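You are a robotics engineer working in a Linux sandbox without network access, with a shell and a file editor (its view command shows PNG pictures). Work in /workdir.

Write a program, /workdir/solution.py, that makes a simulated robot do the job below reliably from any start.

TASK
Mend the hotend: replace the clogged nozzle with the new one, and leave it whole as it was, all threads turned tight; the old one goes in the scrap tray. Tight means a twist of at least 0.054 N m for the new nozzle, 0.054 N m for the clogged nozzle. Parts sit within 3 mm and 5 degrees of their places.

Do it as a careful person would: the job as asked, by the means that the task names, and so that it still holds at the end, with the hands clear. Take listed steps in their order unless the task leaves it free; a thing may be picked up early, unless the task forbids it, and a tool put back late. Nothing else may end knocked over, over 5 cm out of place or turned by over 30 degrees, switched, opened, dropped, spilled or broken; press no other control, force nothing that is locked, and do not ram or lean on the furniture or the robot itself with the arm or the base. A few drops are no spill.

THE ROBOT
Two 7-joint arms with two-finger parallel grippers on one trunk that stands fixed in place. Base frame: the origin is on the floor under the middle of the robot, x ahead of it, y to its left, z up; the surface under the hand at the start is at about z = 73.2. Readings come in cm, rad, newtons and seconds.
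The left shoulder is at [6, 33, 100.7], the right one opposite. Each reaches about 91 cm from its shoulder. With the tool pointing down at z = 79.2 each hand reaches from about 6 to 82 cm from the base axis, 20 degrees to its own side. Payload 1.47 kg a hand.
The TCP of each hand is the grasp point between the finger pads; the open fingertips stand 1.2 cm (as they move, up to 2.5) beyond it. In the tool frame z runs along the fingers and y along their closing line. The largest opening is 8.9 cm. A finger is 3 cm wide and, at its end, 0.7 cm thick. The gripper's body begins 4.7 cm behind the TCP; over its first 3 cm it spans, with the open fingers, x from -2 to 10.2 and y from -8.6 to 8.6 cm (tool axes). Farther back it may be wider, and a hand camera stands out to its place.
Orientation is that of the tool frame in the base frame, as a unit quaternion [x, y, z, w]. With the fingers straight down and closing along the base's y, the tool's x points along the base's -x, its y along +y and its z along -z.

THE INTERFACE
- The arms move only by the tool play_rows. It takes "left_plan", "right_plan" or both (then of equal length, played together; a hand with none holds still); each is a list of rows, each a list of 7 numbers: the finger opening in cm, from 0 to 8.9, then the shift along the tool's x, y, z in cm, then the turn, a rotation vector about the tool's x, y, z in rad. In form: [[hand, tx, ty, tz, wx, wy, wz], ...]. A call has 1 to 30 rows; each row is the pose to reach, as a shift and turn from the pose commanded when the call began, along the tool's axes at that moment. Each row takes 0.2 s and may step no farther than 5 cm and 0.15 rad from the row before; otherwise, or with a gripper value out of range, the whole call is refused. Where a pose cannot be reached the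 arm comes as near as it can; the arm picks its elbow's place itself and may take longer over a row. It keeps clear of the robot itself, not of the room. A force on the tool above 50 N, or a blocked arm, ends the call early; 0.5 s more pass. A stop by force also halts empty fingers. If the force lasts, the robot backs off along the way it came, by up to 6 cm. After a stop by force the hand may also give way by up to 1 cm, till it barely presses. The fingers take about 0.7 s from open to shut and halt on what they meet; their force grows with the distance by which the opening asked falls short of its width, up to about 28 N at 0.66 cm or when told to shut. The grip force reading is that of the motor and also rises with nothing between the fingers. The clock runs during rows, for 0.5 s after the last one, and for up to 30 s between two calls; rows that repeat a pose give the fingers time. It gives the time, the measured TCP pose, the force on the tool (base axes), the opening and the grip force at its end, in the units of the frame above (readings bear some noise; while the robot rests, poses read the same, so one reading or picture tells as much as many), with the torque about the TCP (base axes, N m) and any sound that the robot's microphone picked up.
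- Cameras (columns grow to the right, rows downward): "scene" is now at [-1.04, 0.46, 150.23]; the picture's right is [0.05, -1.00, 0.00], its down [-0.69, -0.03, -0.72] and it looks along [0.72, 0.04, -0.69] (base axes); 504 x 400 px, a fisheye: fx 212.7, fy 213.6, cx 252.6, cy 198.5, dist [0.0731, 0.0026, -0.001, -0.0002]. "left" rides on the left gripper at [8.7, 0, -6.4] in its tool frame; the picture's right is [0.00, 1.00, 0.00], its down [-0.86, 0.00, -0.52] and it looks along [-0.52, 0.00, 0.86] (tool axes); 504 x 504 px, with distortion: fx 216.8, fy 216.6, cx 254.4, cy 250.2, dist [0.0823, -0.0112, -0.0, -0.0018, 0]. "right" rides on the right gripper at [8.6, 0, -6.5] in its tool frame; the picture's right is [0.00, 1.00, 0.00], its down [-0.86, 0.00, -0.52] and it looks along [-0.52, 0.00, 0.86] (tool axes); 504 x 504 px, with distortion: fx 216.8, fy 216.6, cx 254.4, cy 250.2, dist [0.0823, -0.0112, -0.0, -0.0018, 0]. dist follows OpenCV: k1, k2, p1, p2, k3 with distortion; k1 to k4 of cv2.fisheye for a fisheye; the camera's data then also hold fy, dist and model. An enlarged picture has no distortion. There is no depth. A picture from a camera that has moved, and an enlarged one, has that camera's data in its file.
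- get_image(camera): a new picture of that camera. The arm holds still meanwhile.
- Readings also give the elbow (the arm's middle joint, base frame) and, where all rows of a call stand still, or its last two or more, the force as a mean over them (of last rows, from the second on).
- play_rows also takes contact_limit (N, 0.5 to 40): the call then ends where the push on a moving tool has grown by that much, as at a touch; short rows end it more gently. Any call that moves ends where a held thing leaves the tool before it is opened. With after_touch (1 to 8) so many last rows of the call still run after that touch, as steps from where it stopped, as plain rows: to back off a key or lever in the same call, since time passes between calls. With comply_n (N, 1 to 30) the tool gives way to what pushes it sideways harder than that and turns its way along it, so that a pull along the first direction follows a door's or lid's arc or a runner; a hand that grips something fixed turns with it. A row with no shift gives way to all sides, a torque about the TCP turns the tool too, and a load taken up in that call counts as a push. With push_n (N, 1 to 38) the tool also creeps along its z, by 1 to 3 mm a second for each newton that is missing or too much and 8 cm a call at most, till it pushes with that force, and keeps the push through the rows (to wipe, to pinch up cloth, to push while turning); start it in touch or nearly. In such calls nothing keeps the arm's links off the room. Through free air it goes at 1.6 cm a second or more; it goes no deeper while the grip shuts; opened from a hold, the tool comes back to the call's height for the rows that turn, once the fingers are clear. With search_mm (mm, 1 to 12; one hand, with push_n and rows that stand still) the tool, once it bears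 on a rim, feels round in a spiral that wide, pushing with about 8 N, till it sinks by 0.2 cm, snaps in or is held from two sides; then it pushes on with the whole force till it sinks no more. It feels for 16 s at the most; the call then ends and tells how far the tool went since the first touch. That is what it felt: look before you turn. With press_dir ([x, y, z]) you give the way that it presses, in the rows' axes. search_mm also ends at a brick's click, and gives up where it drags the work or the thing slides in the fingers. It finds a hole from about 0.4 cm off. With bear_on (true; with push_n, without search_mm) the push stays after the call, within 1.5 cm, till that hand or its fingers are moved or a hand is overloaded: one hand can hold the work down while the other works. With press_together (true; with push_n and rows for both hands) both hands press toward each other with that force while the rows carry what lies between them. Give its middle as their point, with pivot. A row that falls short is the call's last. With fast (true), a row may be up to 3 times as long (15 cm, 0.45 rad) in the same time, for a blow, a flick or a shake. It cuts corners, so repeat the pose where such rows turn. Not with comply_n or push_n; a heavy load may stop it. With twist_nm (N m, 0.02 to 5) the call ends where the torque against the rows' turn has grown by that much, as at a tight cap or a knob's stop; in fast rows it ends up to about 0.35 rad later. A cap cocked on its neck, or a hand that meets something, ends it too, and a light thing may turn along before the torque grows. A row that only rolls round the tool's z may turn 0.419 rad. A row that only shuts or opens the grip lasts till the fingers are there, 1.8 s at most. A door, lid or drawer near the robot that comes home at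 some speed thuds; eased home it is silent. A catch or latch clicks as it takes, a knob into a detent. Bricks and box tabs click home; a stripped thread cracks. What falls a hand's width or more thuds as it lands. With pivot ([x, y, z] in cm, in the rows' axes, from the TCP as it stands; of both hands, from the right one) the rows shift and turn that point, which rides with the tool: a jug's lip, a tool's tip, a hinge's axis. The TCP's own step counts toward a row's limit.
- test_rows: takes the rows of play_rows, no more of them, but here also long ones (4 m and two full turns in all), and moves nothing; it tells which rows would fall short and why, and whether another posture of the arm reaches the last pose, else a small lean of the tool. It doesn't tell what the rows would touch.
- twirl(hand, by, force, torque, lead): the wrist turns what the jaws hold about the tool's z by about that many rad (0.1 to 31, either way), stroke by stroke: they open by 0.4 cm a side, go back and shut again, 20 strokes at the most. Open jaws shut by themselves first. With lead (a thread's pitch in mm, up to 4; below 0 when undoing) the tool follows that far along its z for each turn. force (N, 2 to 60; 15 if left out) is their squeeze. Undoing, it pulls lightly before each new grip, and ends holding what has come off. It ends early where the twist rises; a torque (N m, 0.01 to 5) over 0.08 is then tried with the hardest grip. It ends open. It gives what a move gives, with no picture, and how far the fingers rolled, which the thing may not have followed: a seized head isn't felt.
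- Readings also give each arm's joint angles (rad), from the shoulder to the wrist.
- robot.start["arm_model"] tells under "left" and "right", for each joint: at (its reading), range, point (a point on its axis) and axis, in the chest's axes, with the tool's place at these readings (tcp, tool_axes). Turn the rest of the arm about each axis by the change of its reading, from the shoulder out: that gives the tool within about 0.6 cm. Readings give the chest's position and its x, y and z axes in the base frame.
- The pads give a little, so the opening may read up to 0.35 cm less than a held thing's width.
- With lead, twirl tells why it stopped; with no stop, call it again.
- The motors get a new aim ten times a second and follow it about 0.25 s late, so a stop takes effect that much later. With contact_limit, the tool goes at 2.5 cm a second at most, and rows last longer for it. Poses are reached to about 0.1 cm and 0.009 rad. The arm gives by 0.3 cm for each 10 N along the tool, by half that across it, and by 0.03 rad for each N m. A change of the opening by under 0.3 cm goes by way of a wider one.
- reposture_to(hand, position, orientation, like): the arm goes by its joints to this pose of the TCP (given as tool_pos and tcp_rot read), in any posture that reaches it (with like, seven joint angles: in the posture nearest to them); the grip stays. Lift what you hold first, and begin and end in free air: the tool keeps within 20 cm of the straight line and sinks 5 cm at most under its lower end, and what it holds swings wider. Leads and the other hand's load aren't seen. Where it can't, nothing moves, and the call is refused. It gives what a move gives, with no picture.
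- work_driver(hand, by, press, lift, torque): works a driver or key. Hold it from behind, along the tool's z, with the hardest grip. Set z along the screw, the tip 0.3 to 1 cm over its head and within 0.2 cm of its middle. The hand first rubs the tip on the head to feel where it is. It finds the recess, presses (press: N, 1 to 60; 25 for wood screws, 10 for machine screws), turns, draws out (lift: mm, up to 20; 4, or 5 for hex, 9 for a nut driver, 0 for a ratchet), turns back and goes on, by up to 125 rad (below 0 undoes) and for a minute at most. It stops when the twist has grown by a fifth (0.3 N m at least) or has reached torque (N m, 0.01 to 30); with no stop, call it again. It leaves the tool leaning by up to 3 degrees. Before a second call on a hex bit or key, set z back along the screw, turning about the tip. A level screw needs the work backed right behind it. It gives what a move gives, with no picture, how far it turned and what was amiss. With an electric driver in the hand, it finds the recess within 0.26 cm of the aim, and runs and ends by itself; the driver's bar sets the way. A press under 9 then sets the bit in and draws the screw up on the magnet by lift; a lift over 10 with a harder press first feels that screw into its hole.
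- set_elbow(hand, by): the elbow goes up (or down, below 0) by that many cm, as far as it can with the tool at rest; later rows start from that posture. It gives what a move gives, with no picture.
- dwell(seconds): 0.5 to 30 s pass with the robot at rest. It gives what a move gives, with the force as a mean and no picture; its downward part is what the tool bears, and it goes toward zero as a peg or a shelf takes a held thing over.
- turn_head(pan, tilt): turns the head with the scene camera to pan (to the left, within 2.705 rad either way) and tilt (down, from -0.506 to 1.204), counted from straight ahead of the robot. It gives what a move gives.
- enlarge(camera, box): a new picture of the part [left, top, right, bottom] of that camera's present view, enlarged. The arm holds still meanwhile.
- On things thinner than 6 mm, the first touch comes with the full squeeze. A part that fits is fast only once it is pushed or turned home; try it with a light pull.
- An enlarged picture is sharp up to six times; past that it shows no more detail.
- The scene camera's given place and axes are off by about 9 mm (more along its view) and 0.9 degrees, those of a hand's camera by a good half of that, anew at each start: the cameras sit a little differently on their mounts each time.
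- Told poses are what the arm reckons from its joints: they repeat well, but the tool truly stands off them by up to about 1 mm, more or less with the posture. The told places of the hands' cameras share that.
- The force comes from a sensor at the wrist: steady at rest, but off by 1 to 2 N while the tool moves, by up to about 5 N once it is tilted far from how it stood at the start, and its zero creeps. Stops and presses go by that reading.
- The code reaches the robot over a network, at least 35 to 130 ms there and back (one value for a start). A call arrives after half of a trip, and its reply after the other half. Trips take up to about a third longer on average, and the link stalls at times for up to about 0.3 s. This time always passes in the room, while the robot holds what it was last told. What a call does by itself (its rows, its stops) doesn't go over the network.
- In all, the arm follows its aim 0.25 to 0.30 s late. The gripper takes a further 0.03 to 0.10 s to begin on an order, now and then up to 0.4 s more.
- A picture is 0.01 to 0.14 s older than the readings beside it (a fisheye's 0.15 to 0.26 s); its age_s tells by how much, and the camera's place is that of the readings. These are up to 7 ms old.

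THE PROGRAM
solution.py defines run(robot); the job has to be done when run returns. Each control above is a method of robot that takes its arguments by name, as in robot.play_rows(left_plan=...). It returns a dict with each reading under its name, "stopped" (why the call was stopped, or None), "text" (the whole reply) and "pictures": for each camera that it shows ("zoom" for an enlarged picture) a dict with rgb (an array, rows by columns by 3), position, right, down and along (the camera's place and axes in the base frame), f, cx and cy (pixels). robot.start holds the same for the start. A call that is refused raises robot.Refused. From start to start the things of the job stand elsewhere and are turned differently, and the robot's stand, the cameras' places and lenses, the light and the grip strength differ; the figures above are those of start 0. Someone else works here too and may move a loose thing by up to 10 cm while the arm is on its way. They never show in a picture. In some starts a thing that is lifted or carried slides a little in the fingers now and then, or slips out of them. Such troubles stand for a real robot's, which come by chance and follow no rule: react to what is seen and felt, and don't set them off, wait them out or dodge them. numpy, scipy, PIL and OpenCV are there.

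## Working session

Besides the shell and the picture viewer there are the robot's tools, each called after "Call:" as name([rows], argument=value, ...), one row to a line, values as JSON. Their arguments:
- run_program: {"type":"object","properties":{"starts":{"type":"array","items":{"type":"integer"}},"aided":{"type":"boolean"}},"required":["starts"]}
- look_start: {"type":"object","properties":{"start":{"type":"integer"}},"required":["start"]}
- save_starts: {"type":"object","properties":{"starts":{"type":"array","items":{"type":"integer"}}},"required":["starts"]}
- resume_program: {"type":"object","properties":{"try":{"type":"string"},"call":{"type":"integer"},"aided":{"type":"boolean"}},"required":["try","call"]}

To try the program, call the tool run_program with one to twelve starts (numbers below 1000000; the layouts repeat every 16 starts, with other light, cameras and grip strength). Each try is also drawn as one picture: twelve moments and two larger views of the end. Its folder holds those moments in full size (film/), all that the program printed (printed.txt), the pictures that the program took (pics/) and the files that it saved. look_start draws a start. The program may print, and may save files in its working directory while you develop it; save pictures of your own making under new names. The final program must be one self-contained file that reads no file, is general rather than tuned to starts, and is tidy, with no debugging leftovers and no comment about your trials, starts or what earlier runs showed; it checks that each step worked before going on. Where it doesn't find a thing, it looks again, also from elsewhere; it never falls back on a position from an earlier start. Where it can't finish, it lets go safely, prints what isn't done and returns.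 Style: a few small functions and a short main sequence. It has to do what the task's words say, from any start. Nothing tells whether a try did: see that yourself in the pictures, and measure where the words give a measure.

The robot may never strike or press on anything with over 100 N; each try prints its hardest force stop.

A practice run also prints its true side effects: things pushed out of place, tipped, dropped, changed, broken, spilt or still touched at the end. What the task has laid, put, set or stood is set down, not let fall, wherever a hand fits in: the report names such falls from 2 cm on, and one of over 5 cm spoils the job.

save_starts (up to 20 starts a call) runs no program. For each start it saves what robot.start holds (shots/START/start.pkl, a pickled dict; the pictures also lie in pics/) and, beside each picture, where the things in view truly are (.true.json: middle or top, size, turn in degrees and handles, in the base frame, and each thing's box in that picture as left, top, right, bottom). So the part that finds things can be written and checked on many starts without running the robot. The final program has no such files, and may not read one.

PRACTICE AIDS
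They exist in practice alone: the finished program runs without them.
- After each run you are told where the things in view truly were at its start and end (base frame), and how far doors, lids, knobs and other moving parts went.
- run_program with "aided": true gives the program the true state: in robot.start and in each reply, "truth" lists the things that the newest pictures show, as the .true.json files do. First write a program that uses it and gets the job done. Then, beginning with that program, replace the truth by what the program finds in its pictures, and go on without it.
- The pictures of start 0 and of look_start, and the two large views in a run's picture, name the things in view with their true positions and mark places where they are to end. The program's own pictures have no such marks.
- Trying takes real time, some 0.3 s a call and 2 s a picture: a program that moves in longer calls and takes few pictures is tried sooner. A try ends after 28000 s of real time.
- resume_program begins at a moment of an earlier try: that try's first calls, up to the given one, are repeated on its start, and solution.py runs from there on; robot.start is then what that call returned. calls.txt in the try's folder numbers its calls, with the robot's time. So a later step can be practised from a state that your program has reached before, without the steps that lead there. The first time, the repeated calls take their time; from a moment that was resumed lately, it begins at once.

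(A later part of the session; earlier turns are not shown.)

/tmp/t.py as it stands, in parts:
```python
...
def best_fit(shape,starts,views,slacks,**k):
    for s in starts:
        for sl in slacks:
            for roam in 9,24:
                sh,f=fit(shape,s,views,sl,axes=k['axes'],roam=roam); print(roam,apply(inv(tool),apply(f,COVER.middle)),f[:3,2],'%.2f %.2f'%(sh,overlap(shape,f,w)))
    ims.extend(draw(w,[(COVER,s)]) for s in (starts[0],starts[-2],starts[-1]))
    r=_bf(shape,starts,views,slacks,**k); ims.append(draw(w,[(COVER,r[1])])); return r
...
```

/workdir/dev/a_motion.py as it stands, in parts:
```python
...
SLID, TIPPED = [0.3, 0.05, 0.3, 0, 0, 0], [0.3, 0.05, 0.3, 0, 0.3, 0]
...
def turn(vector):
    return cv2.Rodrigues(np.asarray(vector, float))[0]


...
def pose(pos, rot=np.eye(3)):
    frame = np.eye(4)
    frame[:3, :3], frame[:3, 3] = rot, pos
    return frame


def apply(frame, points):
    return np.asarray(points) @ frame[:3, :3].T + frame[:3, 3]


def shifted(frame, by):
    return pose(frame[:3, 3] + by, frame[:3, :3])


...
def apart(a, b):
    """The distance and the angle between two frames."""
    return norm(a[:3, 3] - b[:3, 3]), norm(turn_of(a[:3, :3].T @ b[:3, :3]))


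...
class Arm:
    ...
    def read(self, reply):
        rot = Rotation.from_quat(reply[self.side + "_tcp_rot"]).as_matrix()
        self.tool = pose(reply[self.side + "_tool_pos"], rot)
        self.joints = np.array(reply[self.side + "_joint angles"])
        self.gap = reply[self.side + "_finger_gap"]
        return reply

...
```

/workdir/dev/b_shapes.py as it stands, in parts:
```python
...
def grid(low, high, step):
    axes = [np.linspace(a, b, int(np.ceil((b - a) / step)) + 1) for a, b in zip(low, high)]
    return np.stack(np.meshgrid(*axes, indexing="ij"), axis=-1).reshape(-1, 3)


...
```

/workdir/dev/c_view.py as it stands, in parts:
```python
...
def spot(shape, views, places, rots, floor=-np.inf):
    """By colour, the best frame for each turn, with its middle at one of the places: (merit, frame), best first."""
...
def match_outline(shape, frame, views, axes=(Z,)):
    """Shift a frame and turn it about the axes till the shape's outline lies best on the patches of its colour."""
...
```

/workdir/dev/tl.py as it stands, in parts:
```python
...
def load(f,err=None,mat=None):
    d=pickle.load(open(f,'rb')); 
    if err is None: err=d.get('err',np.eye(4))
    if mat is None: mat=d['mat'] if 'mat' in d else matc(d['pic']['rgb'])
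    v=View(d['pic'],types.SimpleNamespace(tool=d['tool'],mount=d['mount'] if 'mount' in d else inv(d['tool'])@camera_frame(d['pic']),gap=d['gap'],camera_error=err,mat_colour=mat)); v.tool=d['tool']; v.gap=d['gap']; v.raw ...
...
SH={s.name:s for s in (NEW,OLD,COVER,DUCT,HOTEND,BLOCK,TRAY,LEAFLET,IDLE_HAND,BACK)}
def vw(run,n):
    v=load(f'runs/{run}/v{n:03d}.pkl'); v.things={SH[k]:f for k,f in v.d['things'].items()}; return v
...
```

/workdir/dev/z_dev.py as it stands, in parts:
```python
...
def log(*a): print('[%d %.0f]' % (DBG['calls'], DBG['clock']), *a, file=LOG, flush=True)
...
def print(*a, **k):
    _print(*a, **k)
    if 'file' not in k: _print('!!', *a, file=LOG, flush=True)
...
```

```bash
cd /workdir; cat dev/d_plan.py; cat dev/b_shapes.py; cat dev/build.sh
```

```text
# Ways to look at, grasp and place things: lists of (cost, tool frame).

def rests(shape):
    """The turns in which a thing may rest."""
    spins = np.array([turn(Z * yaw) for yaw in YAWS])
    if shape.hold is None:
        return np.array([turn(Z * yaw) for yaw in np.radians(np.arange(0, 360 if shape is LEAFLET else 180, 6))])
    if shape.round:
        return np.array([np.eye(3), *(spins @ turn(X * np.pi / 2)), *[turn(X * np.pi)] * (shape is COVER)])
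    return np.vstack([spins[:12], spins @ turn(X * np.pi / 2), spins[:12] @ turn(X * np.pi)])


def viewpoints(target, reach, mount):
    ways = itertools.product(YAWS[::2], (0, -0.3, 0.3, -0.6), (1, 1.3, 1.7))
    return [(abs(tilt) + far, pose(target - pointing(yaw, tilt) @ apply(mount, Z * reach * far), pointing(yaw, tilt)))
            for yaw, tilt, far in ways]


def grasps(shape, frame):
    """Each with the closing line across the thing, and as nearly from above its top as may be."""
    axis, (height, depth) = frame[:3, 2], shape.hold
    if axis[2] < -0.5:
        height = 2 * shape.middle[2] - height
    across = np.cross(axis, Z) if shape.round else frame[:3, 0]
    yaws = np.arctan2(across[1], across[0]) + np.array([-0.5, 0.5]) * np.pi
    if shape.round and abs(axis[2]) > 0.97:
        yaws = heading(frame) + COVER_FLATS if shape is COVER else YAWS
    options = []
    for yaw, tilt, aside in itertools.product(yaws, np.radians([0, -10, 10, -20, 20, -30, 30, -45, -60]),
                                              (0, -0.4, 0.4, -0.7, 0.7, -0.9, 0.9, -1.1, 1.1)):
        rot = pointing(yaw, tilt)
        if abs(across[2]) > 0.1:
            rot = turn(swing(rot[:, 1], across * np.sign(across @ rot[:, 1]))) @ rot
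        tool = pose(apply(frame, Z * height) - rot @ (aside, 0, fingertip(shape.width) - depth), rot)
        options.append((2 * tilt ** 2 + 2 * np.arccos(np.clip(-rot[:, 2] @ axis, -1, 1)) ** 2 + abs(aside), tool))
    return options


def squared(shape, held):
    """A thing's frame in the tool's, once the pads have squared and centred it."""
    axis, point = held[:3, 2 if shape.round else 0], Z * shape.hold[0]
    rot = turn(swing(axis, unit(axis * ((1, 0, 1) if shape.round else Y)))) @ held[:3, :3]
    return pose(apply(held, point) * (1, 0, 1) - rot @ point, rot)


def placings(shape, held, places, spins, leans):
    """Each of the three lists holds (cost, value). Spin is the thing's heading, lean its angle from upright."""
    upright = np.arctan2(-held[0, 2], -held[2, 2])
    own = heading(pointing(0, upright) @ held[:3, :3])
    options = []
    for (spin_cost, spin), (lean_cost, lean) in itertools.product(spins, leans):
        rot = pointing(spin - own, upright + lean)
        frame = pose(np.zeros(3), rot) @ held
        foot = np.r_[apply(frame, shape.middle)[:2], apply(frame, shape.corners)[:, 2].min()]
        if rot[2, 2] < 0.1:
            options += [(cost + spin_cost + lean_cost, pose(place - foot, rot)) for cost, place in places]
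    return options


# Shapes of the things, each in its own frame with z up from the middle of its foot.

def grid(low, high, step):
    axes = [np.linspace(a, b, int(np.ceil((b - a) / step)) + 1) for a, b in zip(low, high)]
    return np.stack(np.meshgrid(*axes, indexing="ij"), axis=-1).reshape(-1, 3)


def ring(radius, z):
    angles = np.linspace(0, 2 * np.pi, 36, endpoint=False)
    return np.c_[radius * np.cos(angles), radius * np.sin(angles), np.full(36, z)]


def loop(points):
    return list(zip(points, np.roll(points, 1, axis=0)))


def prism(outline, half_width):
    """The edges of a prism that has this outline in x and z."""
    front, back = (np.insert(np.array(outline, float), 1, y, axis=1) for y in (-half_width, half_width))
    return loop(front) + loop(back) + list(zip(front, back))


class Box:
    """With lean, its sides in y lean inward by that much for each cm of height."""

    def __init__(self, low, high, lean=0.0):
        self.middle, self.half, self.lean = np.add(high, low) / 2, np.abs(np.subtract(high, low)) / 2, lean
        self.corners = self.middle + self.half * list(itertools.product((-1, 1), repeat=3))
        self.corners[:, 1] -= lean * self.corners[:, 2] * np.sign(self.corners[:, 1])

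    def distance(self, points):
        beyond = np.abs(points - self.middle) - self.half
        beyond[..., 1] += self.lean * points[..., 2]
        return norm(np.maximum(beyond, 0), axis=-1) + np.minimum(beyond.max(-1), 0)

    def lines(self, eye):
        return []


class Round:
    def __init__(self, bottom, top, radius, top_radius=None):
        self.heights, self.radii = np.array([bottom, top]), np.array([radius, top_radius or radius])
        self.corners = np.vstack([ring(r, z) for r, z in zip(self.radii, self.heights)])

    def distance(self, points):
        z = points[..., 2]
        aside = np.hypot(points[..., 0], points[..., 1]) - np.interp(z, self.heights, self.radii)
        return np.maximum(aside, np.maximum(self.heights[0] - z, z - self.heights[1]))

    def lines(self, eye):
        radius = self.radii[0] + np.diff(self.radii)[0] / np.diff(self.heights)[0] * (eye[2] - self.heights[0])
        spread = np.arccos(np.clip(radius / np.hypot(*eye[:2]), -1, 1))
        return [[(r * np.cos(a), r * np.sin(a), z) for r, z in zip(self.radii, self.heights)]
                for a in np.arctan2(eye[1], eye[0]) + np.array([-spread, spread])]


class Shape:
    """Solid parts, the lines that show on them, and swatches: (colour, points, weight).

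    A weight below 0 says that the colour is not to be seen at those points. A thing to be grasped has a width
    between the fingers and a hold: (height of the grip, how far past it the fingertips reach).
    """

    def __init__(self, name, parts, lines=(), colour=None, swatches=(), width=None, hold=None):
        self.name, self.parts, self.lines, self.width, self.hold = name, parts, list(lines), width, hold
        self.open = width and min(width + 1.8, OPEN)
        self.round = isinstance(parts[0], Round)
        self.corners = np.vstack([part.corners for part in parts])
        self.bounds = Box(self.corners.min(0), self.corners.max(0))
        self.middle, self.size = self.bounds.middle, 2 * self.bounds.half.max()
        self.swatches = list(swatches)
        if colour:
            dice, reach = np.random.default_rng(0), self.size * 0.15
            inside = np.vstack([dice.dirichlet(np.full(len(c), 1 / len(c)), 50 // len(parts)) @ c
                                for c in (part.corners for part in parts)])
            around = dice.uniform(-1, 1, (2000, 3)) * (self.bounds.half + 2 * reach) + self.middle
            around = around[abs(self.distance(around) / reach - 1) < 0.6][:40]
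            self.swatches = [(colour, inside, 1), (colour, around, -0.6), ("mat", around, 0.6)]

    def distance(self, points):
        away = self.bounds.distance(points)
        near = away < 2 + self.size / 5
        away[near] = np.min([part.distance(points[near]) for part in self.parts], axis=0)
        return away

    def turned_like(self, frame, model):
        """Of the frames in which the shape looks the same, the one that is turned most like the model."""
        spins = np.radians(np.arange(0, 360, 0.5 if self.round else 180))
        return min((frame @ pose(np.zeros(3), turn(Z * by)) for by in spins), key=lambda other: apart(other, model)[1])

    def edges(self, eye):
        """Evenly spaced points on the edges, with the edges' directions."""
        lines = np.array([line for part in self.parts for line in part.lines(eye)] + self.lines, float)
        spans = lines[:, 1] - lines[:, 0]
        lengths = norm(spans, axis=1)
        ends = np.cumsum(lengths)
        places = (np.arange(400) + 0.5) / 400 * ends[-1]
        index = np.searchsorted(ends, places)
        return lines[index, 1] - unit(spans[index]) * (ends[index] - places)[:, None], unit(spans[index])


def rims(*circles):
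    return [line for radius, z in circles for line in loop(ring(radius, z))]


def nozzle(name, colour):
    parts = [Round(0, 0.22, 0.19, 0.29), Round(0.22, 1.58, 0.29), Round(1.58, 2.54, 0.67), Round(2.54, 3.06, 0.3),
             Round(3.06, 3.5, 0.3, 0.06)]
    lines = rims((0.19, 0), (0.67, 1.58), (0.67, 2.54), (0.06, 3.5))
    return Shape(name, parts, lines, colour, width=1.4, hold=(2.07, 0.35))


def tray_outline(z):
    return np.array([(x * (5.1 + 0.9 * np.cos(a)), y * (3.6 + 0.9 * np.sin(a)), z)
                     for x, y in ((1, 1), (-1, 1), (-1, -1), (1, -1)) for a in np.linspace(0, np.pi / 2, 4)[::x * y]])


def leaflet_face(xs, zs):
    return np.array([(x, 0.566 * z - 15, z) for x, z in itertools.product(xs, zs)])


NEW, OLD = nozzle("new nozzle", "brass"), nozzle("clogged nozzle", "black")
COVER = Shape("heater cover", [Round(0, 2.47, 1.11)], rims((1.11, 0), (0.77, 0), (1.11, 2.47), (0.38, 2.47)), "red",
              width=2.2, hold=(1.6, 0.7))
COVER_FLATS = np.radians(np.arange(15, 360, 30))
COVER_MARKS = Shape("groove and holes", COVER.parts, rims((1.11, 2.2), (0.77, 0), (0.41, 2.47)))
DUCT = Shape("fan duct", [Box((-3.3, -1.6, 0), (-1.7, 1.6, 3.9)), Box((1.7, -1.6, 0), (3.3, 1.6, 3.9)),
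                          Box((-3.3, -1.6, 3.58), (3.3, 1.6, 3.9))],
             rims((0.72, 3.9)) + prism([(-3.3, 0), (-1.7, 0), (-1.7, 3.58), (1.7, 3.58), (1.7, 0), (3.3, 0),
                                        (3.3, 3.9), (-3.3, 3.9)], 1.6), "white", width=6.6, hold=(2.8, 0.95))
HOTEND = Shape("hotend", [Box((-6, -5, 0), (6, 5, 0.5)), Box((-8.6, -1.2, 0), (8.6, 1.2, 0.6)),
                          Box((-5.2, -1.8, 0), (5.2, 1.8, 3.6)), Box((-3.6, -2.3, 0), (3.6, 2.3, 5.6)),
                          Box((-1.9, -3.1, 0), (1.9, 3.1, 5)), Box((-2.7, -0.2, 0), (2.7, 0.2, 6.4)),
                          Round(5.6, 6.55, 1.1), Round(6.55, 7.75, 0.75)],
               swatches=[("teal", grid((-3.3, -2.1, 3.5), (3.3, 2.1, 5.5), 1.5), 1), ("mat", ring(11, 0), 1),
                         ("bright", grid((-3, -1.3, 9.5), (3, 1.3, 9.5), 1), 1),
                         ("mat", grid((-5.5, -4.5, 0.5), (5.5, 4.5, 0.5), 2), -1)])
BLOCK = Shape("nozzle holder", [Box((-5, -1.8, 0), (5, 1.8, 2))],
              prism([(-5, 0), (5, 0), (5, 2), (-5, 2)], 1.8), "blue")
TRAY = Shape("scrap tray", [Box((-6, -4.5, 0), (6, 4.5, 0.4)),
                            Box((-5.6, -4.5, 0), (-6, 4.5, 2.8)), Box((-6, -4.1, 0), (6, -4.5, 2.8)),
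                            Box((5.6, -4.5, 0), (6, 4.5, 2.8)), Box((-6, 4.1, 0), (6, 4.5, 2.8))],
             loop(tray_outline(2.8)) + loop(tray_outline(0)),
             swatches=[("red", grid((-5.4, -3.9, 2.5), (5.4, 3.9, 2.5), 1.5), 1),
                       ("red", tray_outline(2.5) * [1.15, 1.2, 1], -1)])
LEAFLET = Shape("leaflet", [Box((-21, -15, 0), (21, 15, 26.5), lean=0.566)],
                loop(leaflet_face((-21, 21), (0, 26.5))[[0, 1, 3, 2]]),
                swatches=[("white", leaflet_face(range(-20, 21, 5), range(1, 26, 6)), 1),
                          ("white", leaflet_face(range(-20, 21, 2), [1.2]), 1),
                          ("white", leaflet_face((-20.3, 20.3), range(1, 26, 2)), 1),
                          ("white", leaflet_face((-23, -21.8, 21.8, 23), range(0, 26, 2)), -1),
                          ("mat", grid((-21, -16.2, 0), (21, -16.2, 0), 2), 1)])
IDLE_HAND = Shape("other hand", [Box((-8, -10, -35), (11, 10, 3))])
BACK = Shape("space behind the leaflet", [Box((-50, 10, -20), (50, 80, 100))])
SEAT_HEIGHTS = {DUCT: 5.6, COVER: 6.55, OLD: 6.2, NEW: 6.2}
# How far from these things others are set down, where there is room.
BERTHS = {LEAFLET: 18, TRAY: 10, NEW: 9}
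# How far over its seat a nozzle rests on its thread before it is turned in.
THREAD = 0.3
# The push that seats a part, and the rims that it has to pass: (height over its seat, play).
FITS = {DUCT: (14, [(0.6, 0.08)]), COVER: (5, [(2.2, 0.1), (1.1, 0.05)]), NEW: (3, [(1.5, 0.12)])}


@functools.lru_cache(maxsize=None)
def hand(gap):
    """The hand in the tool's frame, and points on it with the room that each is to have."""
    g, tip = gap / 2, fingertip(gap)
    parts = [Box((-2.8, -4.8, -16), (2.8, 4.8, -4.7)), Box((-5.5, -1.6, -13), (-2, 1.6, -7.5)),
             Box((7.4, -1.3, -9), (10.2, 1.3, -4.5)), Box((3, -0.5, -12), (7.4, 0.5, -8)),
             Box((-5, -5, -28), (5, 5, -15))]
    for s in (-1, 1):
        parts += [Box((-1.5, g * s, tip - 3.3), (1.5, (g + 0.75) * s, tip)),
                  Box((-1.5, g * s, tip - 6), (1.5, (g + 2.2) * s, tip - 3.3)),
                  Box((-1.5, g * s, -8), (1.5, min(g + 5.2, 8.6) * s, tip - 6))]
    points = np.vstack([grid(p.corners[0], p.corners[-1], max(0.5, p.half.max() / 2.5)) for p in parts])
    return Shape("hand", parts[5:]), points, 0.08 + 0.08 * (tip - points[:, 2])
#!/bin/sh
cd /workdir; cat dev/a_motion.py dev/b_shapes.py dev/c_view.py dev/d_plan.py dev/e_bench.py dev/f_steps.py > solution.py
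[ "$1" = final ] || cat dev/z_dev.py $1 >> solution.py
python3 -c "import solution" && wc -l solution.py
```

```bash
cd /workdir; cat dev/a_motion.py; cat dev/z_dev.py
```

```text
"""Mend the hotend: duct and cover off, clogged nozzle into the scrap tray, new nozzle in and tight, cover and duct on.

Things are found by colour and measured by laying their edges on enlarged pictures of the working hand's camera.
A step is repeated till a look shows that it has worked. Lengths are in cm, angles in rad, frames are 4 x 4 matrices.
"""
import contextlib
import functools
import itertools

import cv2
import numpy as np
from numpy.linalg import inv, norm
from scipy.optimize import minimize
from scipy.spatial.transform import Rotation

X, Y, Z = np.eye(3)
OPEN, TABLE, HOVER = 8.9, 73.2, 6.0
# The twist asked for in each call, in N m. The lower one is for a weak grip; it too is over the 0.054 that is tight.
TORQUES = [0.08] * 4 + [0.068] * 3
# A thing is held from above if the cosine between its axis and the tool's is below this.
SQUARE = -0.98
DICE = np.random.default_rng(0)
YAWS = np.radians(np.arange(-180, 180, 15))
# How far a fit may shift along and turn about x, y and z.
ON_TABLE, LEVEL, FREE = [1, 1, 0, 0, 0, 0.15], [0.3, 0.3, 0.3, 0, 0, 0.15], [0.3, 0.3, 0.3, 0.2, 0.2, 0.2]
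SLID, TIPPED = [0.3, 0.05, 0.3, 0, 0, 0], [0.3, 0.05, 0.3, 0, 0.3, 0]
CAMERA_SLACK = [0.5, 0.5, 0.5, 0.012, 0.012, 0.012]
# Ranges of log(red / green), log(blue / green) and log(brightest of the three), each taken against the mat's.
COLOURS = {"mat": ((-0.1, -0.1, -1.2), (0.1, 0.1, 1)), "white": ((0.1, -0.02, -0.35), (0.45, 0.3, 9)),
           "teal": ((-2, 0.05, -1.8), (-0.12, 0.4, 1.2)), "red": ((0.8, -0.3, -1.8), (4, 0.4, 2)),
           "blue": ((-1, 0.45, -1.3), (0.2, 2, 2)), "brass": ((0.15, -4, -1.5), (1.1, -0.25, 3)),
           "black": ((0.1, -0.5, -9), (2, 0.4, -0.8)), "bright": ((0.1, -0.02, 0.4), (0.45, 0.3, 9))}


class Trouble(Exception):
    """A step did not work."""


class NoWay(Trouble):
    """The hand cannot get where it is wanted."""


class Lost(Trouble):
    """A search from all sides did not find the thing."""


def turn(vector):
    return cv2.Rodrigues(np.asarray(vector, float))[0]


def turn_of(rot):
    return Rotation.from_matrix(rot).as_rotvec()


def unit(vector):
    return vector / norm(vector, axis=-1, keepdims=True)


def swing(a, b):
    """The least turn that takes direction a to direction b."""
    axis = np.cross(a, b)
    size = norm(axis)
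    return axis / max(size, 1e-9) * np.arctan2(size, a @ b)


def pose(pos, rot=np.eye(3)):
    frame = np.eye(4)
    frame[:3, :3], frame[:3, 3] = rot, pos
    return frame


def apply(frame, points):
    return np.asarray(points) @ frame[:3, :3].T + frame[:3, 3]


def shifted(frame, by):
    return pose(frame[:3, 3] + by, frame[:3, :3])


def above(tool, by):
    """The tool's frame drawn back as steeply as it can be without a shift along the closing line."""
    return shifted(tool, by * unit(Z - tool[2, 1] * tool[:3, 1]))


def apart(a, b):
    """The distance and the angle between two frames."""
    return norm(a[:3, 3] - b[:3, 3]), norm(turn_of(a[:3, :3].T @ b[:3, :3]))


def heading(frame):
    return np.arctan2(frame[1, 0], frame[0, 0])


def pointing(yaw, tilt=0.0):
    """Fingers down, the camera looking toward yaw; a tilt above 0 lowers the camera."""
    return turn(Z * yaw) @ turn(Y * (np.pi - tilt))


def fingertip(gap):
    """How far the fingertips stand beyond the TCP."""
    return np.interp(gap, [0, 1.4, 2.2, 3.2, 5, 6.6, 8.9], [2.45, 2.5, 2.5, 2.45, 2.25, 1.93, 1.2])


class Arm:
    def __init__(self, robot, side):
        self.robot, self.side = robot, side
        self.model = {k: np.array(v) for k, v in robot.start["arm_model"][side].items()}
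        self.chest = pose(robot.start["chest position"], np.array(robot.start["chest axes"]).T)
        self.shoulder = apply(self.chest, self.model["point"][0])
        self.read(robot.start)
        self.opening = OPEN
        self.mount = inv(self.tool) @ camera_frame(robot.start["pictures"][side])
        self.camera_error, self.mat_colour, self.lens = np.eye(4), None, None

    def read(self, reply):
        rot = Rotation.from_quat(reply[self.side + "_tcp_rot"]).as_matrix()
        self.tool = pose(reply[self.side + "_tool_pos"], rot)
        self.joints = np.array(reply[self.side + "_joint angles"])
        self.gap = reply[self.side + "_finger_gap"]
        return reply

    def chain(self, joints):
        """The tool's frame and each joint's point and axis."""
        frame, points, axes = self.chest, [], []
        for point, axis, by in zip(self.model["point"], self.model["axis"], joints - self.model["at"]):
            points.append(apply(frame, point))
            axes.append(frame[:3, :3] @ axis)
            rot = turn(unit(axis) * by)
            frame = frame @ pose(point - rot @ point, rot)
        return frame @ pose(self.model["tcp"], self.model["tool_axes"].T), np.array(points), np.array(axes)

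    def posture(self, goal):
        """Joint angles for a tool frame, with the elbow up, or None."""
        joints = np.array([0, 0.4, 0, 1.5, 0, 1.1, 0])
        freedom = np.array([1, 1, 0.02, 1, 1, 1, 0])
        for _ in range(60):
            tool, points, axes = self.chain(joints)
            tip, along = tool[:3, 3], tool[:3, 2]
            error = np.r_[(goal[:3, 3] - tip) / 30, swing(along, goal[:3, 2])]
            size = norm(error)
            if size < 1e-3:
                break
            slope = np.hstack([np.cross(axes, tip - points) / 30, axes - np.outer(axes @ along, along)]).T
            step = freedom * (slope.T @ np.linalg.solve(slope * freedom @ slope.T + 1e-3 * np.eye(6), error))
            joints = joints + step * min(1, 0.2 / np.abs(step).max())
        joints[6] = turn_of(goal[:3, :3] @ tool[:3, :3].T) @ axes[6]
        low, high = self.model["range"].T
        within = np.all((joints > low + 0.1) & (joints < high - 0.1)) and joints[3] > 0.35
        return joints if size < 1e-3 and within else None

    def travel(self, goal, joints, splits=3):
        """Go by the joints, in shorter stretches if the robot will not go all the way at once. Tells of a stop."""
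        try:
            reply = self.robot.reposture_to(hand=self.side, position=goal[:3, 3].tolist(), like=joints.tolist(),
                                            orientation=Rotation.from_matrix(goal[:3, :3]).as_quat().tolist())
        except self.robot.Refused:
            if not splits:
                raise
            halfway = (self.joints + joints) / 2
            return self.travel(self.chain(halfway)[0], halfway, splits - 1) or self.travel(goal, joints, splits - 1)
        return bool(self.read(reply)["stopped"])

    def play(self, rows, **options):
        rows = [[float(self.opening), *map(float, row)] for row in rows]
        return self.read(self.robot.play_rows(**{self.side + "_plan": rows}, **options))

    def move(self, goal, step=2.0, **options):
        """Go along a straight line; tells whether something stopped the move."""
        way = inv(self.tool) @ goal
        way = np.r_[way[:3, 3], turn_of(way[:3, :3])]
        count = int(np.clip(np.ceil(max(norm(way[:3]) / step, norm(way[3:]) / 0.12)), 1, 30))
        return bool(self.play([way * (i + 1) / count for i in range(count)], **options)["stopped"])

    def grip(self, opening):
        self.opening = opening
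        self.play(np.zeros((3, 6)))

    def settle(self, goal):
        for _ in range(3):
            miss, angle = apart(self.tool, goal)
            if (miss < 0.025 and angle < 0.006) or self.move(goal, contact_limit=5):
                return

    def twirl(self, by, **options):
        """Gives why the turning stopped, if it did."""
        reply = self.robot.twirl(hand=self.side, by=by, force=30, lead=float(np.sign(by)), **options)
        return self.read(reply)["stopped"] or ""

    def look(self, target=None, width=None):
        """The camera's whole picture, or an enlarged one of so many cm round the target."""
        self.read(self.robot.dwell(seconds=0.5))
        if target is None:
            picture = self.robot.get_image(camera=self.side)["pictures"][self.side]
            if self.lens is None:
                red, green, blue = picture["rgb"].astype(float).transpose(2, 0, 1)
                greenish = (green > 1.05 * red) & (green > blue) & (green > 50)
                self.mat_colour = np.median(picture["rgb"][greenish], axis=0)
                self.lens = View(picture, self)
            return View(picture, self)
        target = apply(self.lens.told @ inv(self.tool @ self.mount), target)
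        side = int(np.clip(width * self.lens.scale(target), 84, 400))
        left, top = np.clip(self.lens.project(target) - side / 2, 0, len(self.lens.rgb) - side).astype(int).tolist()
        reply = self.robot.enlarge(camera=self.side, box=[left, top, left + side, top + side])
        return View(reply["pictures"]["zoom"], self)


import pickle, time, os
np.set_printoptions(suppress=True, precision=2, linewidth=200)
DBG = dict(n=0, calls=0, truth={}, bench=None, clock=0)
def _wrap(owner, name, after=None, before=None):
    old = owner[name] if isinstance(owner, dict) else getattr(owner, name)
    def new(*a, **k):
        if before: before(*a, **k)
        t = time.process_time(); r = old(*a, **k); DBG['dt'] = time.process_time() - t
        if after: after(r, *a, **k)
        return r
    if isinstance(owner, dict): owner[name] = new
    else: setattr(owner, name, new)
def log(*a): print('[%d %.0f]' % (DBG['calls'], DBG['clock']), *a, file=LOG, flush=True)
LOG = open('log.txt', 'w') if os.getcwd() != '/workdir' else None
_print = print
def print(*a, **k):
    _print(*a, **k)
    if 'file' not in k: _print('!!', *a, file=LOG, flush=True)
class Spy:
    def __init__(s, robot): s.r = robot
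    def __getattr__(s, k):
        f = getattr(s.r, k)
        if k in ('start', 'Refused'): return f
        def g(**kw):
            DBG['calls'] += 1
            try: r = f(**kw)
            except s.r.Refused as e: DBG['calls'] -= 1; log('    refused', k, str(e)[:100]); raise
            DBG['clock'] = r.get('clock', DBG['clock']); DBG['last'] = r
            if 'clock' in r: DBG['read'] = r
            for t in r.get('truth') or []: DBG['truth'][t['name']] = t
            if k in ('get_image', 'enlarge'): DBG['pic'] = list(r['pictures'].values())[0]
            if k == 'twirl' or r.get('stopped') or r.get('sound'):
                side = DBG['bench'].arm.side
                if 'as much as was asked' not in str(r.get('stopped')) or kw.get('contact_limit') in (4, 4.5, 7, 16): log('   ', k, kw.get('contact_limit', ''), 'stopped:', str(r.get('stopped'))[:150], r.get('fingers rolled', ''), 'z', r[side + '_tool_pos'][2], 'F', r[side + '_wrist_force'], 'gap', r[side + '_finger_gap'])
            return r
        return g
def _looked(v, arm, *a):
    DBG['n'] += 1; v.n = DBG['n']; b = DBG['bench']
    pickle.dump(dict(pic=DBG['pic'], tool=v.tool, mount=arm.mount, gap=arm.gap, err=arm.camera_error.copy(), mat=arm.mat_colour, truth=DBG['last'].get('truth'), side=arm.side,
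        things={s.name: f for s, f in b.things.items()}, table=b.table), open('v%03d.pkl' % v.n, 'wb'))
_wrap(Arm, 'look', _looked)
def _err(shape, F):
    t = DBG['truth'].get(shape.name)
    return '%s %s' % (apply(F, shape.middle) - t['centre'], t.get('tilt')) if t and 'centre' in t else ''
def _best(r, shape, starts, views, slacks, **k):
    m, F = r; kind = 'hand' if 'axes' in k else 'fit'
    extra = 'slid %s' % (apply(inv(views[0].tool) @ F, Z * shape.hold[0]) - apply(DBG['bench'].grasped, Z * shape.hold[0])) if kind == 'hand' else ''
    log(' ', kind, shape.name, 'v', [v.n for v in views], 'merit %.2f' % m, 'at', F[:3, 3], 'axis', F[:3, 2], 'hd %.0f' % np.degrees(heading(F)), 'shift', apply(F, shape.middle) - apply(starts[0], shape.middle), extra, 'err', _err(shape, F), '%.1fs' % DBG['dt'])
    pickle.dump((shape.name, starts, [v.n for v in views], F, m), open('f%03d.pkl' % views[-1].n, 'wb'))
_wrap(globals(), 'best_fit', _best)
_wrap(Bench, 'sight', lambda r, b, shape, views, *a, **k: log('  sight', shape.name, [v.n for v in views], '%.2f' % r[0], r[1][:3, 3], '%.0f' % np.degrees(heading(r[1])), '%.1fs' % DBG['dt']))
_wrap(globals(), 'fit', lambda r, shape, *a, **k: log('  fit', shape.name, '%.2f' % r[0], r[1][:3, 3], '%.1f' % np.degrees(heading(r[1]))) if k.get('calibrate') or k.get('roam') == 6 or shape is LEAFLET else None)
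def _ori(T): return 'yaw %.0f tilt %.0f' % (np.degrees(np.arctan2(-T[0, 1], T[1, 1]) * 1), np.degrees(np.arcsin(-T[2, 0])))
_wrap(globals(), 'reach_for', before=lambda b, s, g: log('reach', s.name, None if g is None else '%s %s room %.2f' % (g[:3, 3], _ori(g), b.room(g, s.open, s))))
_wrap(globals(), 'let_go', before=lambda b: log('let go', b.load.name, (b.arm.tool @ b.held)[:3, 3], _ori(b.arm.tool)))
_wrap(Bench, 'choose', lambda r, *a, **k: log('  slow choose %.1fs' % DBG['dt']) if DBG['dt'] > 3 else None)
_wrap(Bench, '__init__', lambda r, b, robot: DBG.update(bench=b))
_wrap(globals(), 'insist', before=lambda b, step, *a: log('=====', step.__name__, *[getattr(x, 'name', None) or getattr(x, '__name__', x) for x in a]))
_wrap(globals(), 'lower', lambda r, b, target, h, push: log('   lower', b.load.name, 'aim', target[:2, 3], 'got', r, 'F', DBG['read'][b.arm.side + '_wrist_force']))
_wrap(Bench, 'look_in_hand', lambda r, b: log('      held', apply(b.held, Z * b.load.hold[0]), 'pitch %.1f' % np.degrees(np.arctan2(-b.held[0, 2], -b.held[2, 2])), 'err', _err(b.load, b.arm.tool @ b.held)))
def _carry(arm, goal, joints, splits=3):
    b = DBG['bench']
    if b.load:
        hull = cv2.convexHull(b.mat[:, :2].astype(np.float32))
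        P = np.array([apply(arm.chain(j)[0] @ b.held, b.load.middle) for j in np.linspace(arm.joints, joints, 15)])
        log('   carry', b.load.name, 'edge %.0f' % min(cv2.pointPolygonTest(hull, (float(p[0]), float(p[1])), True) for p in P), 'top %.0f' % (P[:, 2].max() - b.table), 'way %.0f' % norm(np.diff(P, axis=0), axis=1).sum())
_wrap(Arm, 'travel', before=_carry)
_wrap(globals(), 'sweep', lambda r, b, s, *a: log('sweep', s.name, b.blocked[-1][:3, 3], 'way', b.blocked[-1][:2, 1], 'to', b.arm.tool[:3, 3], '%.1fs' % DBG['dt']))
_run = run
def run(robot):
    _run(Spy(robot)); log('end')
```

```bash
cd /workdir; dev/build.sh final; cat dev/sv.py dev/sub.py; cat dev/tl.py | head -70; grep -h " hand " runs/0[2-9]*/log.txt | wc -l
```

```text
1190 solution.py
exec(open('dev/tl.py').read())
def wides():
    for d in sorted(glob.glob('runs/013_start*'),key=lambda s:int(s.split('start')[1])):
        s=int(d.split('start')[1]); yield s,[load(f'{d}/snap_wide_{k}.pkl') for k in ('left','right')]
    for d in sorted(glob.glob('runs/0[1-9]*_start*')+glob.glob('runs/[1-9]*_start*')):
        if os.path.exists(d+'/v002.pkl') and os.path.exists(d+'/v004.pkl'): yield int(d.split('start')[1]),[vw(d[5:],n) for n in (1,2)]
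import os
def true_leaflet(s):
    t=truth0(s)['hotend leaflet'] if 'hotend leaflet' in truth0(s) else None
    t=t or {2:dict(centre=[96.5,-21.2],yaw=-104),3:dict(centre=[96.5,-34.1],yaw=-96)}[s%16]
    R=turn(Z*np.radians(t['yaw'])); return pose(np.r_[t['centre'][:2],73.2]+R@[0,6.0,0],R)
def bench0(s):
    return Bench(types.SimpleNamespace(start=pickle.load(open(f'shots/{s%16}/start.pkl','rb'))))
def sub(p,*pairs):
    p='/workdir/dev/'+p; s=open(p).read()
    for a,b in pairs:
        if isinstance(a,tuple): i=s.index(a[0]); j=s.index(a[1],i) if a[1] else len(s); s=s[:i]+b+s[j:]
        else: assert a in s,(p,a); s=s.replace(a,b)
    open(p,'w').write(s)
import pickle,glob,json,time,types
for _f in ('a_motion','b_shapes','c_view','d_plan','e_bench','f_steps'): exec(open(f'dev/{_f}.py').read())
np.set_printoptions(suppress=True, precision=3, linewidth=220)
errs=pickle.load(open('dev/errs.pkl','rb'))
def matc(rgb):
    p=rgb.reshape(-1,3).astype(float); return np.median(p[(p[:,1]>1.05*p[:,0])&(p[:,1]>p[:,2])&(p[:,1]>50)],0)
def load(f,err=None,mat=None):
    d=pickle.load(open(f,'rb')); 
    if err is None: err=d.get('err',np.eye(4))
    if mat is None: mat=d['mat'] if 'mat' in d else matc(d['pic']['rgb'])
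    v=View(d['pic'],types.SimpleNamespace(tool=d['tool'],mount=d['mount'] if 'mount' in d else inv(d['tool'])@camera_frame(d['pic']),gap=d['gap'],camera_error=err,mat_colour=mat)); v.tool=d['tool']; v.gap=d['gap']; v.raw=d['pic']['rgb']; v.T={t['name']:t for t in d.get('truth') or []}; v.d=d; return v
def draw(v,items,k=1,others=()):
    im=cv2.resize(v.raw[:,:,::-1],None,fx=k,fy=k,interpolation=cv2.INTER_CUBIC).copy()
    for sh,F in items:
        P=apply(F,sh.edges(apply(np.linalg.inv(F),v.eye()))[0]); P=P[in_sight(P,v.eye(),[(sh,F),v.fingers,*others])]
        for u in (np.clip(v.project(P),-99,999)+.5)*k-.5: cv2.circle(im,(int(u[0]*16),int(u[1]*16)),14,(255,0,255),-1,cv2.LINE_AA,4)
    return im
def sheet(ims,cols,out='/tmp/a.png',size=None):
    if size: ims=[cv2.resize(i,(size,size),interpolation=cv2.INTER_AREA) for i in ims]
    ims=list(ims)
    while len(ims)%cols: ims.append(ims[0]*0)
    cv2.imwrite(out,np.vstack([np.hstack(ims[i:i+cols]) for i in range(0,len(ims),cols)]))
def tune(make,par,sets,names=None,steps=(.04,.02,.01),slack=None):
    def cost(p):
        sh=make(**p); c=0
        for F,V in sets:
            if slack is not None: F=fit(sh,F,V,slack)[1]
            for v in V:
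                P,N,fo,w=match_edges(sh,F,v,(),5); m=((v.project(apply(F,P))-fo)*N).sum(1); c+=np.sum(w*np.exp(-m**2/3))
        return c
    best=cost(par)
    for st in steps:
        for k in names or par:
            for sg in (1,-1):
                while True:
                    p=dict(par); p[k]=round(p[k]+sg*st,3); c=cost(p)
                    if c>best+1e-4: par,best=p,c
                    else: break
    return par,best
def yaws(n,span=2*np.pi): return np.array([turn(Z*a) for a in np.arange(n)*span/n])
def truth0(s):
    T={}
    for f in glob.glob(f'shots/{s%16}/pics/*.true.json'):
        for t in json.load(open(f))['things']: T[t['name']]=t
    return T
SH={s.name:s for s in (NEW,OLD,COVER,DUCT,HOTEND,BLOCK,TRAY,LEAFLET,IDLE_HAND,BACK)}
def vw(run,n):
    v=load(f'runs/{run}/v{n:03d}.pkl'); v.things={SH[k]:f for k,f in v.d['things'].items()}; return v
def fitpic(run,n):
    name,starts,ns,F,m=pickle.load(open(f'runs/{run}/f{n:03d}.pkl','rb')); out=[]
    for k in ns:
        v=vw(run,k); im=draw(v,[(SH[name],F)],others=[(s,f) for s,f in v.things.items() if s.name!=name]); cv2.putText(im,f'{run} {k} {m:.2f}',(4,18),0,.6,(0,255,255),2); out.append(im)
    return out
def bench_at(run,n):
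    s=int(run.split('start')[1])%16; st=pickle.load(open(f'shots/{s}/start.pkl','rb'))
    b=Bench(types.SimpleNamespace(start=st)); v=vw(run,n)
    if v.d['side']!='left': b.arm,b.idle=b.idle,b.arm
    b.things=v.things; b.table=v.d['table']; b.arm.tool=v.tool; b.arm.gap=v.gap; b.arm.joints=b.arm.posture(v.tool); b.arm.camera_error=v.d['err']
    H=b.things[HOTEND]; b.seats={sh:shifted(H,Z*h) for sh,h in SEAT_HEIGHTS.items()}
    return b,v
def full_bench(run,n):
    b,v=bench_at(run,n); W=[vw(run,1),vw(run,2)]; t=b.table; b.table=73.2; b.map_mat(W); b.table=t; return b,v
def ori(T): return None if T is None else '%s yaw %.0f tilt %.0f' % (T[:3,3],np.degrees(np.arctan2(-T[0, 1], T[1, 1])), np.degrees(np.arcsin(-T[2, 0])))
915
```

```bash
cd /workdir; cat > dev/reg4.py <<'EOF'
exec(open('dev/sv.py').read())
import re,sys,multiprocessing as mp
cv2.setNumThreads(1)
jobs=[]; rng=np.random.default_rng(int(sys.argv[1]) if len(sys.argv)>1 else 0)
for f in sorted(glob.glob('runs/0[2-9]*/log.txt')):
    if int(f[5:8])<25: continue
    for l in open(f):
        m=re.search(r' hand (.+?) v \[(\d+)\]',l)
        if not m: continue
        mer=float(re.search(r'merit ([\d.]+)',l)[1])
        if mer>0.4: jobs.append((f[5:-8],int(m[2]),m[1]))
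by={}
for j in jobs: by.setdefault(j[2],[]).append(j)
print({k:len(v) for k,v in by.items()})
jobs=[v[i]+(rng.uniform(-.5,.5),rng.uniform(-1.6,1.1)) for v in by.values() for i in rng.choice(len(v),22,replace=False)]
def variant(self,slides,nspot,flat):
    shape, grip, before = self.load, Z * self.load.hold[0], self.held
    view = self.view
    places = apply(view.tool, grid((-2.5, 0, 0), (2.5, 0, 5), 0.2))
    rots = np.array([view.tool[:3, :3] @ turn(Y * a) @ self.held[:3, :3] for a in np.arange(-1.2, 1.3, 0.2)])
    starts = [shifted(view.tool @ self.held, -Z * by) for by in slides]
    starts += [frame for _, frame in spot(shape, [view], places, rots)[:nspot]]
    if flat: starts += [match_outline(shape, starts[0], [view], ())] if flat==2 else [spot(shape, [view], places, rots[6:7])[0][1]]
    return best_fit(shape, starts, [view], (SLID, TIPPED), axes=view.tool[:3, :3], roam=24)
V=[((0,.8,1.6,2.4),2,0),((0,.8,-.8,1.6,2.4),2,0),((0,.8,-.8,1.6,2.4),2,1)]
def job(j):
    run,n,name,dx,dz=j
    try: name,starts,ns,F,m=pickle.load(open(f'runs/{run}/f{n:03d}.pkl','rb')); v=vw(run,n)
    except Exception: return None
    sh=SH[name]; true=inv(v.tool)@F
    if apply(true,Z*sh.hold[0])[2]+dz<-0.2: dz=-dz/2
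    out=[]
    for var in V:
        b=types.SimpleNamespace(load=sh,held=shifted(true,(dx,0,dz)),view=v); t=time.process_time()
        mm,G=variant(b,*var)
        out.append((mm,norm(apply(G,sh.middle)-apply(F,sh.middle)),np.arccos(np.clip(G[:3,2]@F[:3,2],-1,1)),time.process_time()-t))
    return (run,n,name,round(dx,2),round(dz,2),round(m,2)),out
with mp.Pool(2) as P: R=[r for r in P.map(job,jobs) if r]
A=np.array([r[1] for r in R]); print(len(R))
print('merit',A[:,:,0].mean(0),'err>0.3',(A[:,:,1]>.3).sum(0),'ang>.12',(A[:,:,2]>.12).sum(0),'time',A[:,:,3].mean(0))
for r in R:
    a=np.array(r[1])
    if a[:,1].max()>0.3 or a[:,2].max()>.12: print(r[0],a[:,:3].round(2).tolist())
EOF
time python3 dev/reg4.py
```

```text
{'fan duct': 163, 'heater cover': 252, 'new nozzle': 138, 'clogged nozzle': 1}Traceback (most recent call last):
  File "/workdir/dev/reg4.py", line 15, in <module>
    jobs=[v[i]+(rng.uniform(-.5,.5),rng.uniform(-1.6,1.1)) for v in by.values() for i in rng.choice(len(v),22,replace=False)]
                                                                                         ~~~~~~~~~~^^^^^^^^^^^^^^^^^^^^^^^^^
  File "numpy/random/_generator.pyx", line 920, in numpy.random._generator.Generator.choice
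ValueError: Cannot take a larger sample than population when replace is False

real	0m0.585s
user	0m0.701s
sys	0m0.056s
```

```bash
cd /workdir; sed -i 's/rng.choice(len(v),22,replace=False)/rng.choice(len(v),min(len(v),28),replace=False)/' dev/reg4.py; time python3 dev/reg4.py
```

```text
{'fan duct': 163, 'heater cover': 252, 'new nozzle': 138, 'clogged nozzle': 1}
85
merit [0.546 0.59  0.6  ] err>0.3 [19  8  3] ang>.12 [9 5 3] time [1.133 1.306 1.501]
('039_start9', 59, 'fan duct', -0.11, 0.8, np.float64(0.5)) [[0.22, 0.75, 0.0], [0.51, 0.0, 0.0], [0.51, 0.0, 0.0]]
('045_start3', 14, 'fan duct', 0.38, 0.72, np.float64(0.64)) [[0.16, 0.79, 0.0], [0.64, 0.0, 0.0], [0.64, 0.0, 0.0]]
('036_start14', 90, 'fan duct', -0.3, 0.94, np.float64(0.44)) [[0.1, 1.25, 0.0], [0.44, 0.0, 0.0], [0.44, 0.0, 0.0]]
('036_start14', 98, 'fan duct', -0.06, 0.98, np.float64(0.42)) [[0.15, 1.0, 0.0], [0.43, 0.0, 0.0], [0.44, 0.0, 0.0]]
('033_start11', 14, 'fan duct', 0.12, 1.09, np.float64(0.45)) [[0.18, 0.98, 0.0], [0.45, 0.0, 0.0], [0.45, 0.0, 0.0]]
('025_start2', 50, 'heater cover', -0.43, 0.67, np.float32(0.6)) [[0.48, 0.99, 0.0], [0.48, 0.99, 0.0], [0.48, 0.99, 0.0]]
('044_start8', 20, 'heater cover', -0.07, 1.01, np.float64(0.68)) [[0.23, 2.0, 0.8], [0.68, 0.0, 0.0], [0.68, 0.0, 0.0]]
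('046_start14', 64, 'heater cover', 0.06, -0.9, np.float64(0.79)) [[0.16, 1.28, 0.49], [0.38, 0.7, 0.0], [0.47, 0.41, 0.0]]
('046_start3', 43, 'heater cover', -0.09, 0.61, np.float64(0.79)) [[0.5, 0.07, 0.2], [0.5, 0.07, 0.2], [0.5, 0.07, 0.2]]
('029_start1', 61, 'heater cover', 0.13, 0.99, np.float64(0.58)) [[0.38, 0.64, 1.0], [0.38, 0.64, 1.0], [0.38, 0.64, 1.0]]
('033_start9', 41, 'heater cover', -0.35, -0.5, np.float64(0.69)) [[0.62, 0.03, 0.2], [0.62, 0.03, 0.2], [0.62, 0.03, 0.2]]
('027_start4', 58, 'heater cover', 0.48, 0.49, np.float64(0.57)) [[0.22, 1.08, 1.09], [0.58, 0.01, 0.0], [0.58, 0.02, 0.0]]
('044_start1', 36, 'new nozzle', 0.27, 1.04, np.float64(0.56)) [[0.16, 3.63, 1.0], [0.56, 0.01, 0.0], [0.56, 0.01, 0.0]]
('028_start1', 50, 'new nozzle', 0.1, 1.0, np.float64(0.62)) [[0.2, 0.76, 0.0], [0.62, 0.04, 0.0], [0.62, 0.04, 0.0]]
('039_start0', 97, 'new nozzle', 0.24, -1.12, np.float64(0.64)) [[0.5, 0.64, 0.0], [0.5, 0.64, 0.0], [0.67, 0.12, 0.0]]
('036_start12', 99, 'new nozzle', 0.27, 0.87, np.float64(0.51)) [[0.57, 0.56, 0.1], [0.54, 0.08, 0.0], [0.55, 0.27, 0.0]]
('038_start3', 65, 'new nozzle', -0.37, -1.4, np.float64(0.69)) [[0.6, 0.57, 0.2], [0.6, 0.57, 0.2], [0.68, 0.09, 0.0]]
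('038_start5', 37, 'new nozzle', 0.08, -1.07, np.float64(0.56)) [[0.13, 1.02, 0.0], [0.15, 1.27, 0.0], [0.53, 0.13, 0.0]]
('038_start3', 89, 'new nozzle', 0.46, 0.56, np.float64(0.69)) [[0.7, 0.59, 0.12], [0.7, 0.59, 0.12], [0.75, 0.28, 0.0]]
('038_start3', 101, 'new nozzle', 0.41, -1.42, np.float64(0.67)) [[0.62, 0.57, 0.2], [0.62, 0.57, 0.2], [0.69, 0.07, 0.0]]
('028_start1', 29, 'clogged nozzle', -0.17, 1.08, np.float64(0.43)) [[0.38, 0.43, 0.0], [0.45, 0.12, 0.0], [0.45, 0.12, 0.0]]
real	2m53.408s
user	5m34.250s
sys	0m3.229s
```

```bash
cd /workdir; python3 - <<'EOF'
s=open('dev/reg4.py').read()
s=s.replace("""    return best_fit(shape, starts, [view], (SLID, TIPPED), axes=view.tool[:3, :3], roam=24)
""","""    merit,frame=best_fit(shape, starts, [view], (SLID, TIPPED), axes=view.tool[:3, :3], roam=24)
    if again and apart(frame,starts[0])[1]>0.03:
        straight=pose(apply(frame,shape.middle)-rots[6]@shape.middle,rots[6])
        merit,frame=best_fit(shape, [straight,frame], [view], (SLID, TIPPED), axes=view.tool[:3, :3], roam=24)
    return merit,frame
""").replace("slides,nspot,flat):","slides,nspot,flat,again):")
s=s.replace(s[s.index("V=[(("):s.index("def job")],"V=[((0,.8,-.8,1.6,2.4),2,1,0),((0,.8,-.8,1.6,2.4),2,1,1),((0,.5,-.5,1,-1,1.5,2,2.5),2,1,0)]\n")
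open('dev/reg4.py','w').write(s)
EOF
time python3 dev/reg4.py 1
```

```text
{'fan duct': 163, 'heater cover': 252, 'new nozzle': 138, 'clogged nozzle': 1}
85
merit [0.599 0.603 0.6  ] err>0.3 [4 2 4] ang>.12 [4 0 3] time [1.521 1.542 2.058]
('036_start12', 158, 'fan duct', 0.09, 0.77, np.float64(0.66)) [[0.36, 0.31, 0.01], [0.36, 0.31, 0.01], [0.36, 0.31, 0.01]]
('034_start6', 44, 'heater cover', -0.3, -0.83, np.float64(0.67)) [[0.54, 0.29, 0.2], [0.68, 0.0, 0.0], [0.54, 0.29, 0.2]]
('033_start5', 41, 'heater cover', -0.01, -1.03, np.float64(0.63)) [[0.48, 0.93, 0.2], [0.44, 1.02, 0.0], [0.48, 0.93, 0.2]]
('029_start1', 68, 'heater cover', -0.1, -0.8, np.float64(0.66)) [[0.3, 0.75, 0.8], [0.63, 0.01, 0.0], [0.38, 0.65, 0.05]]
('039_start5', 67, 'new nozzle', 0.35, 0.93, np.float64(0.68)) [[0.64, 0.6, 0.2], [0.65, 0.2, 0.0], [0.64, 0.6, 0.2]]
real	3m44.105s
user	7m14.580s
sys	0m3.433s
```

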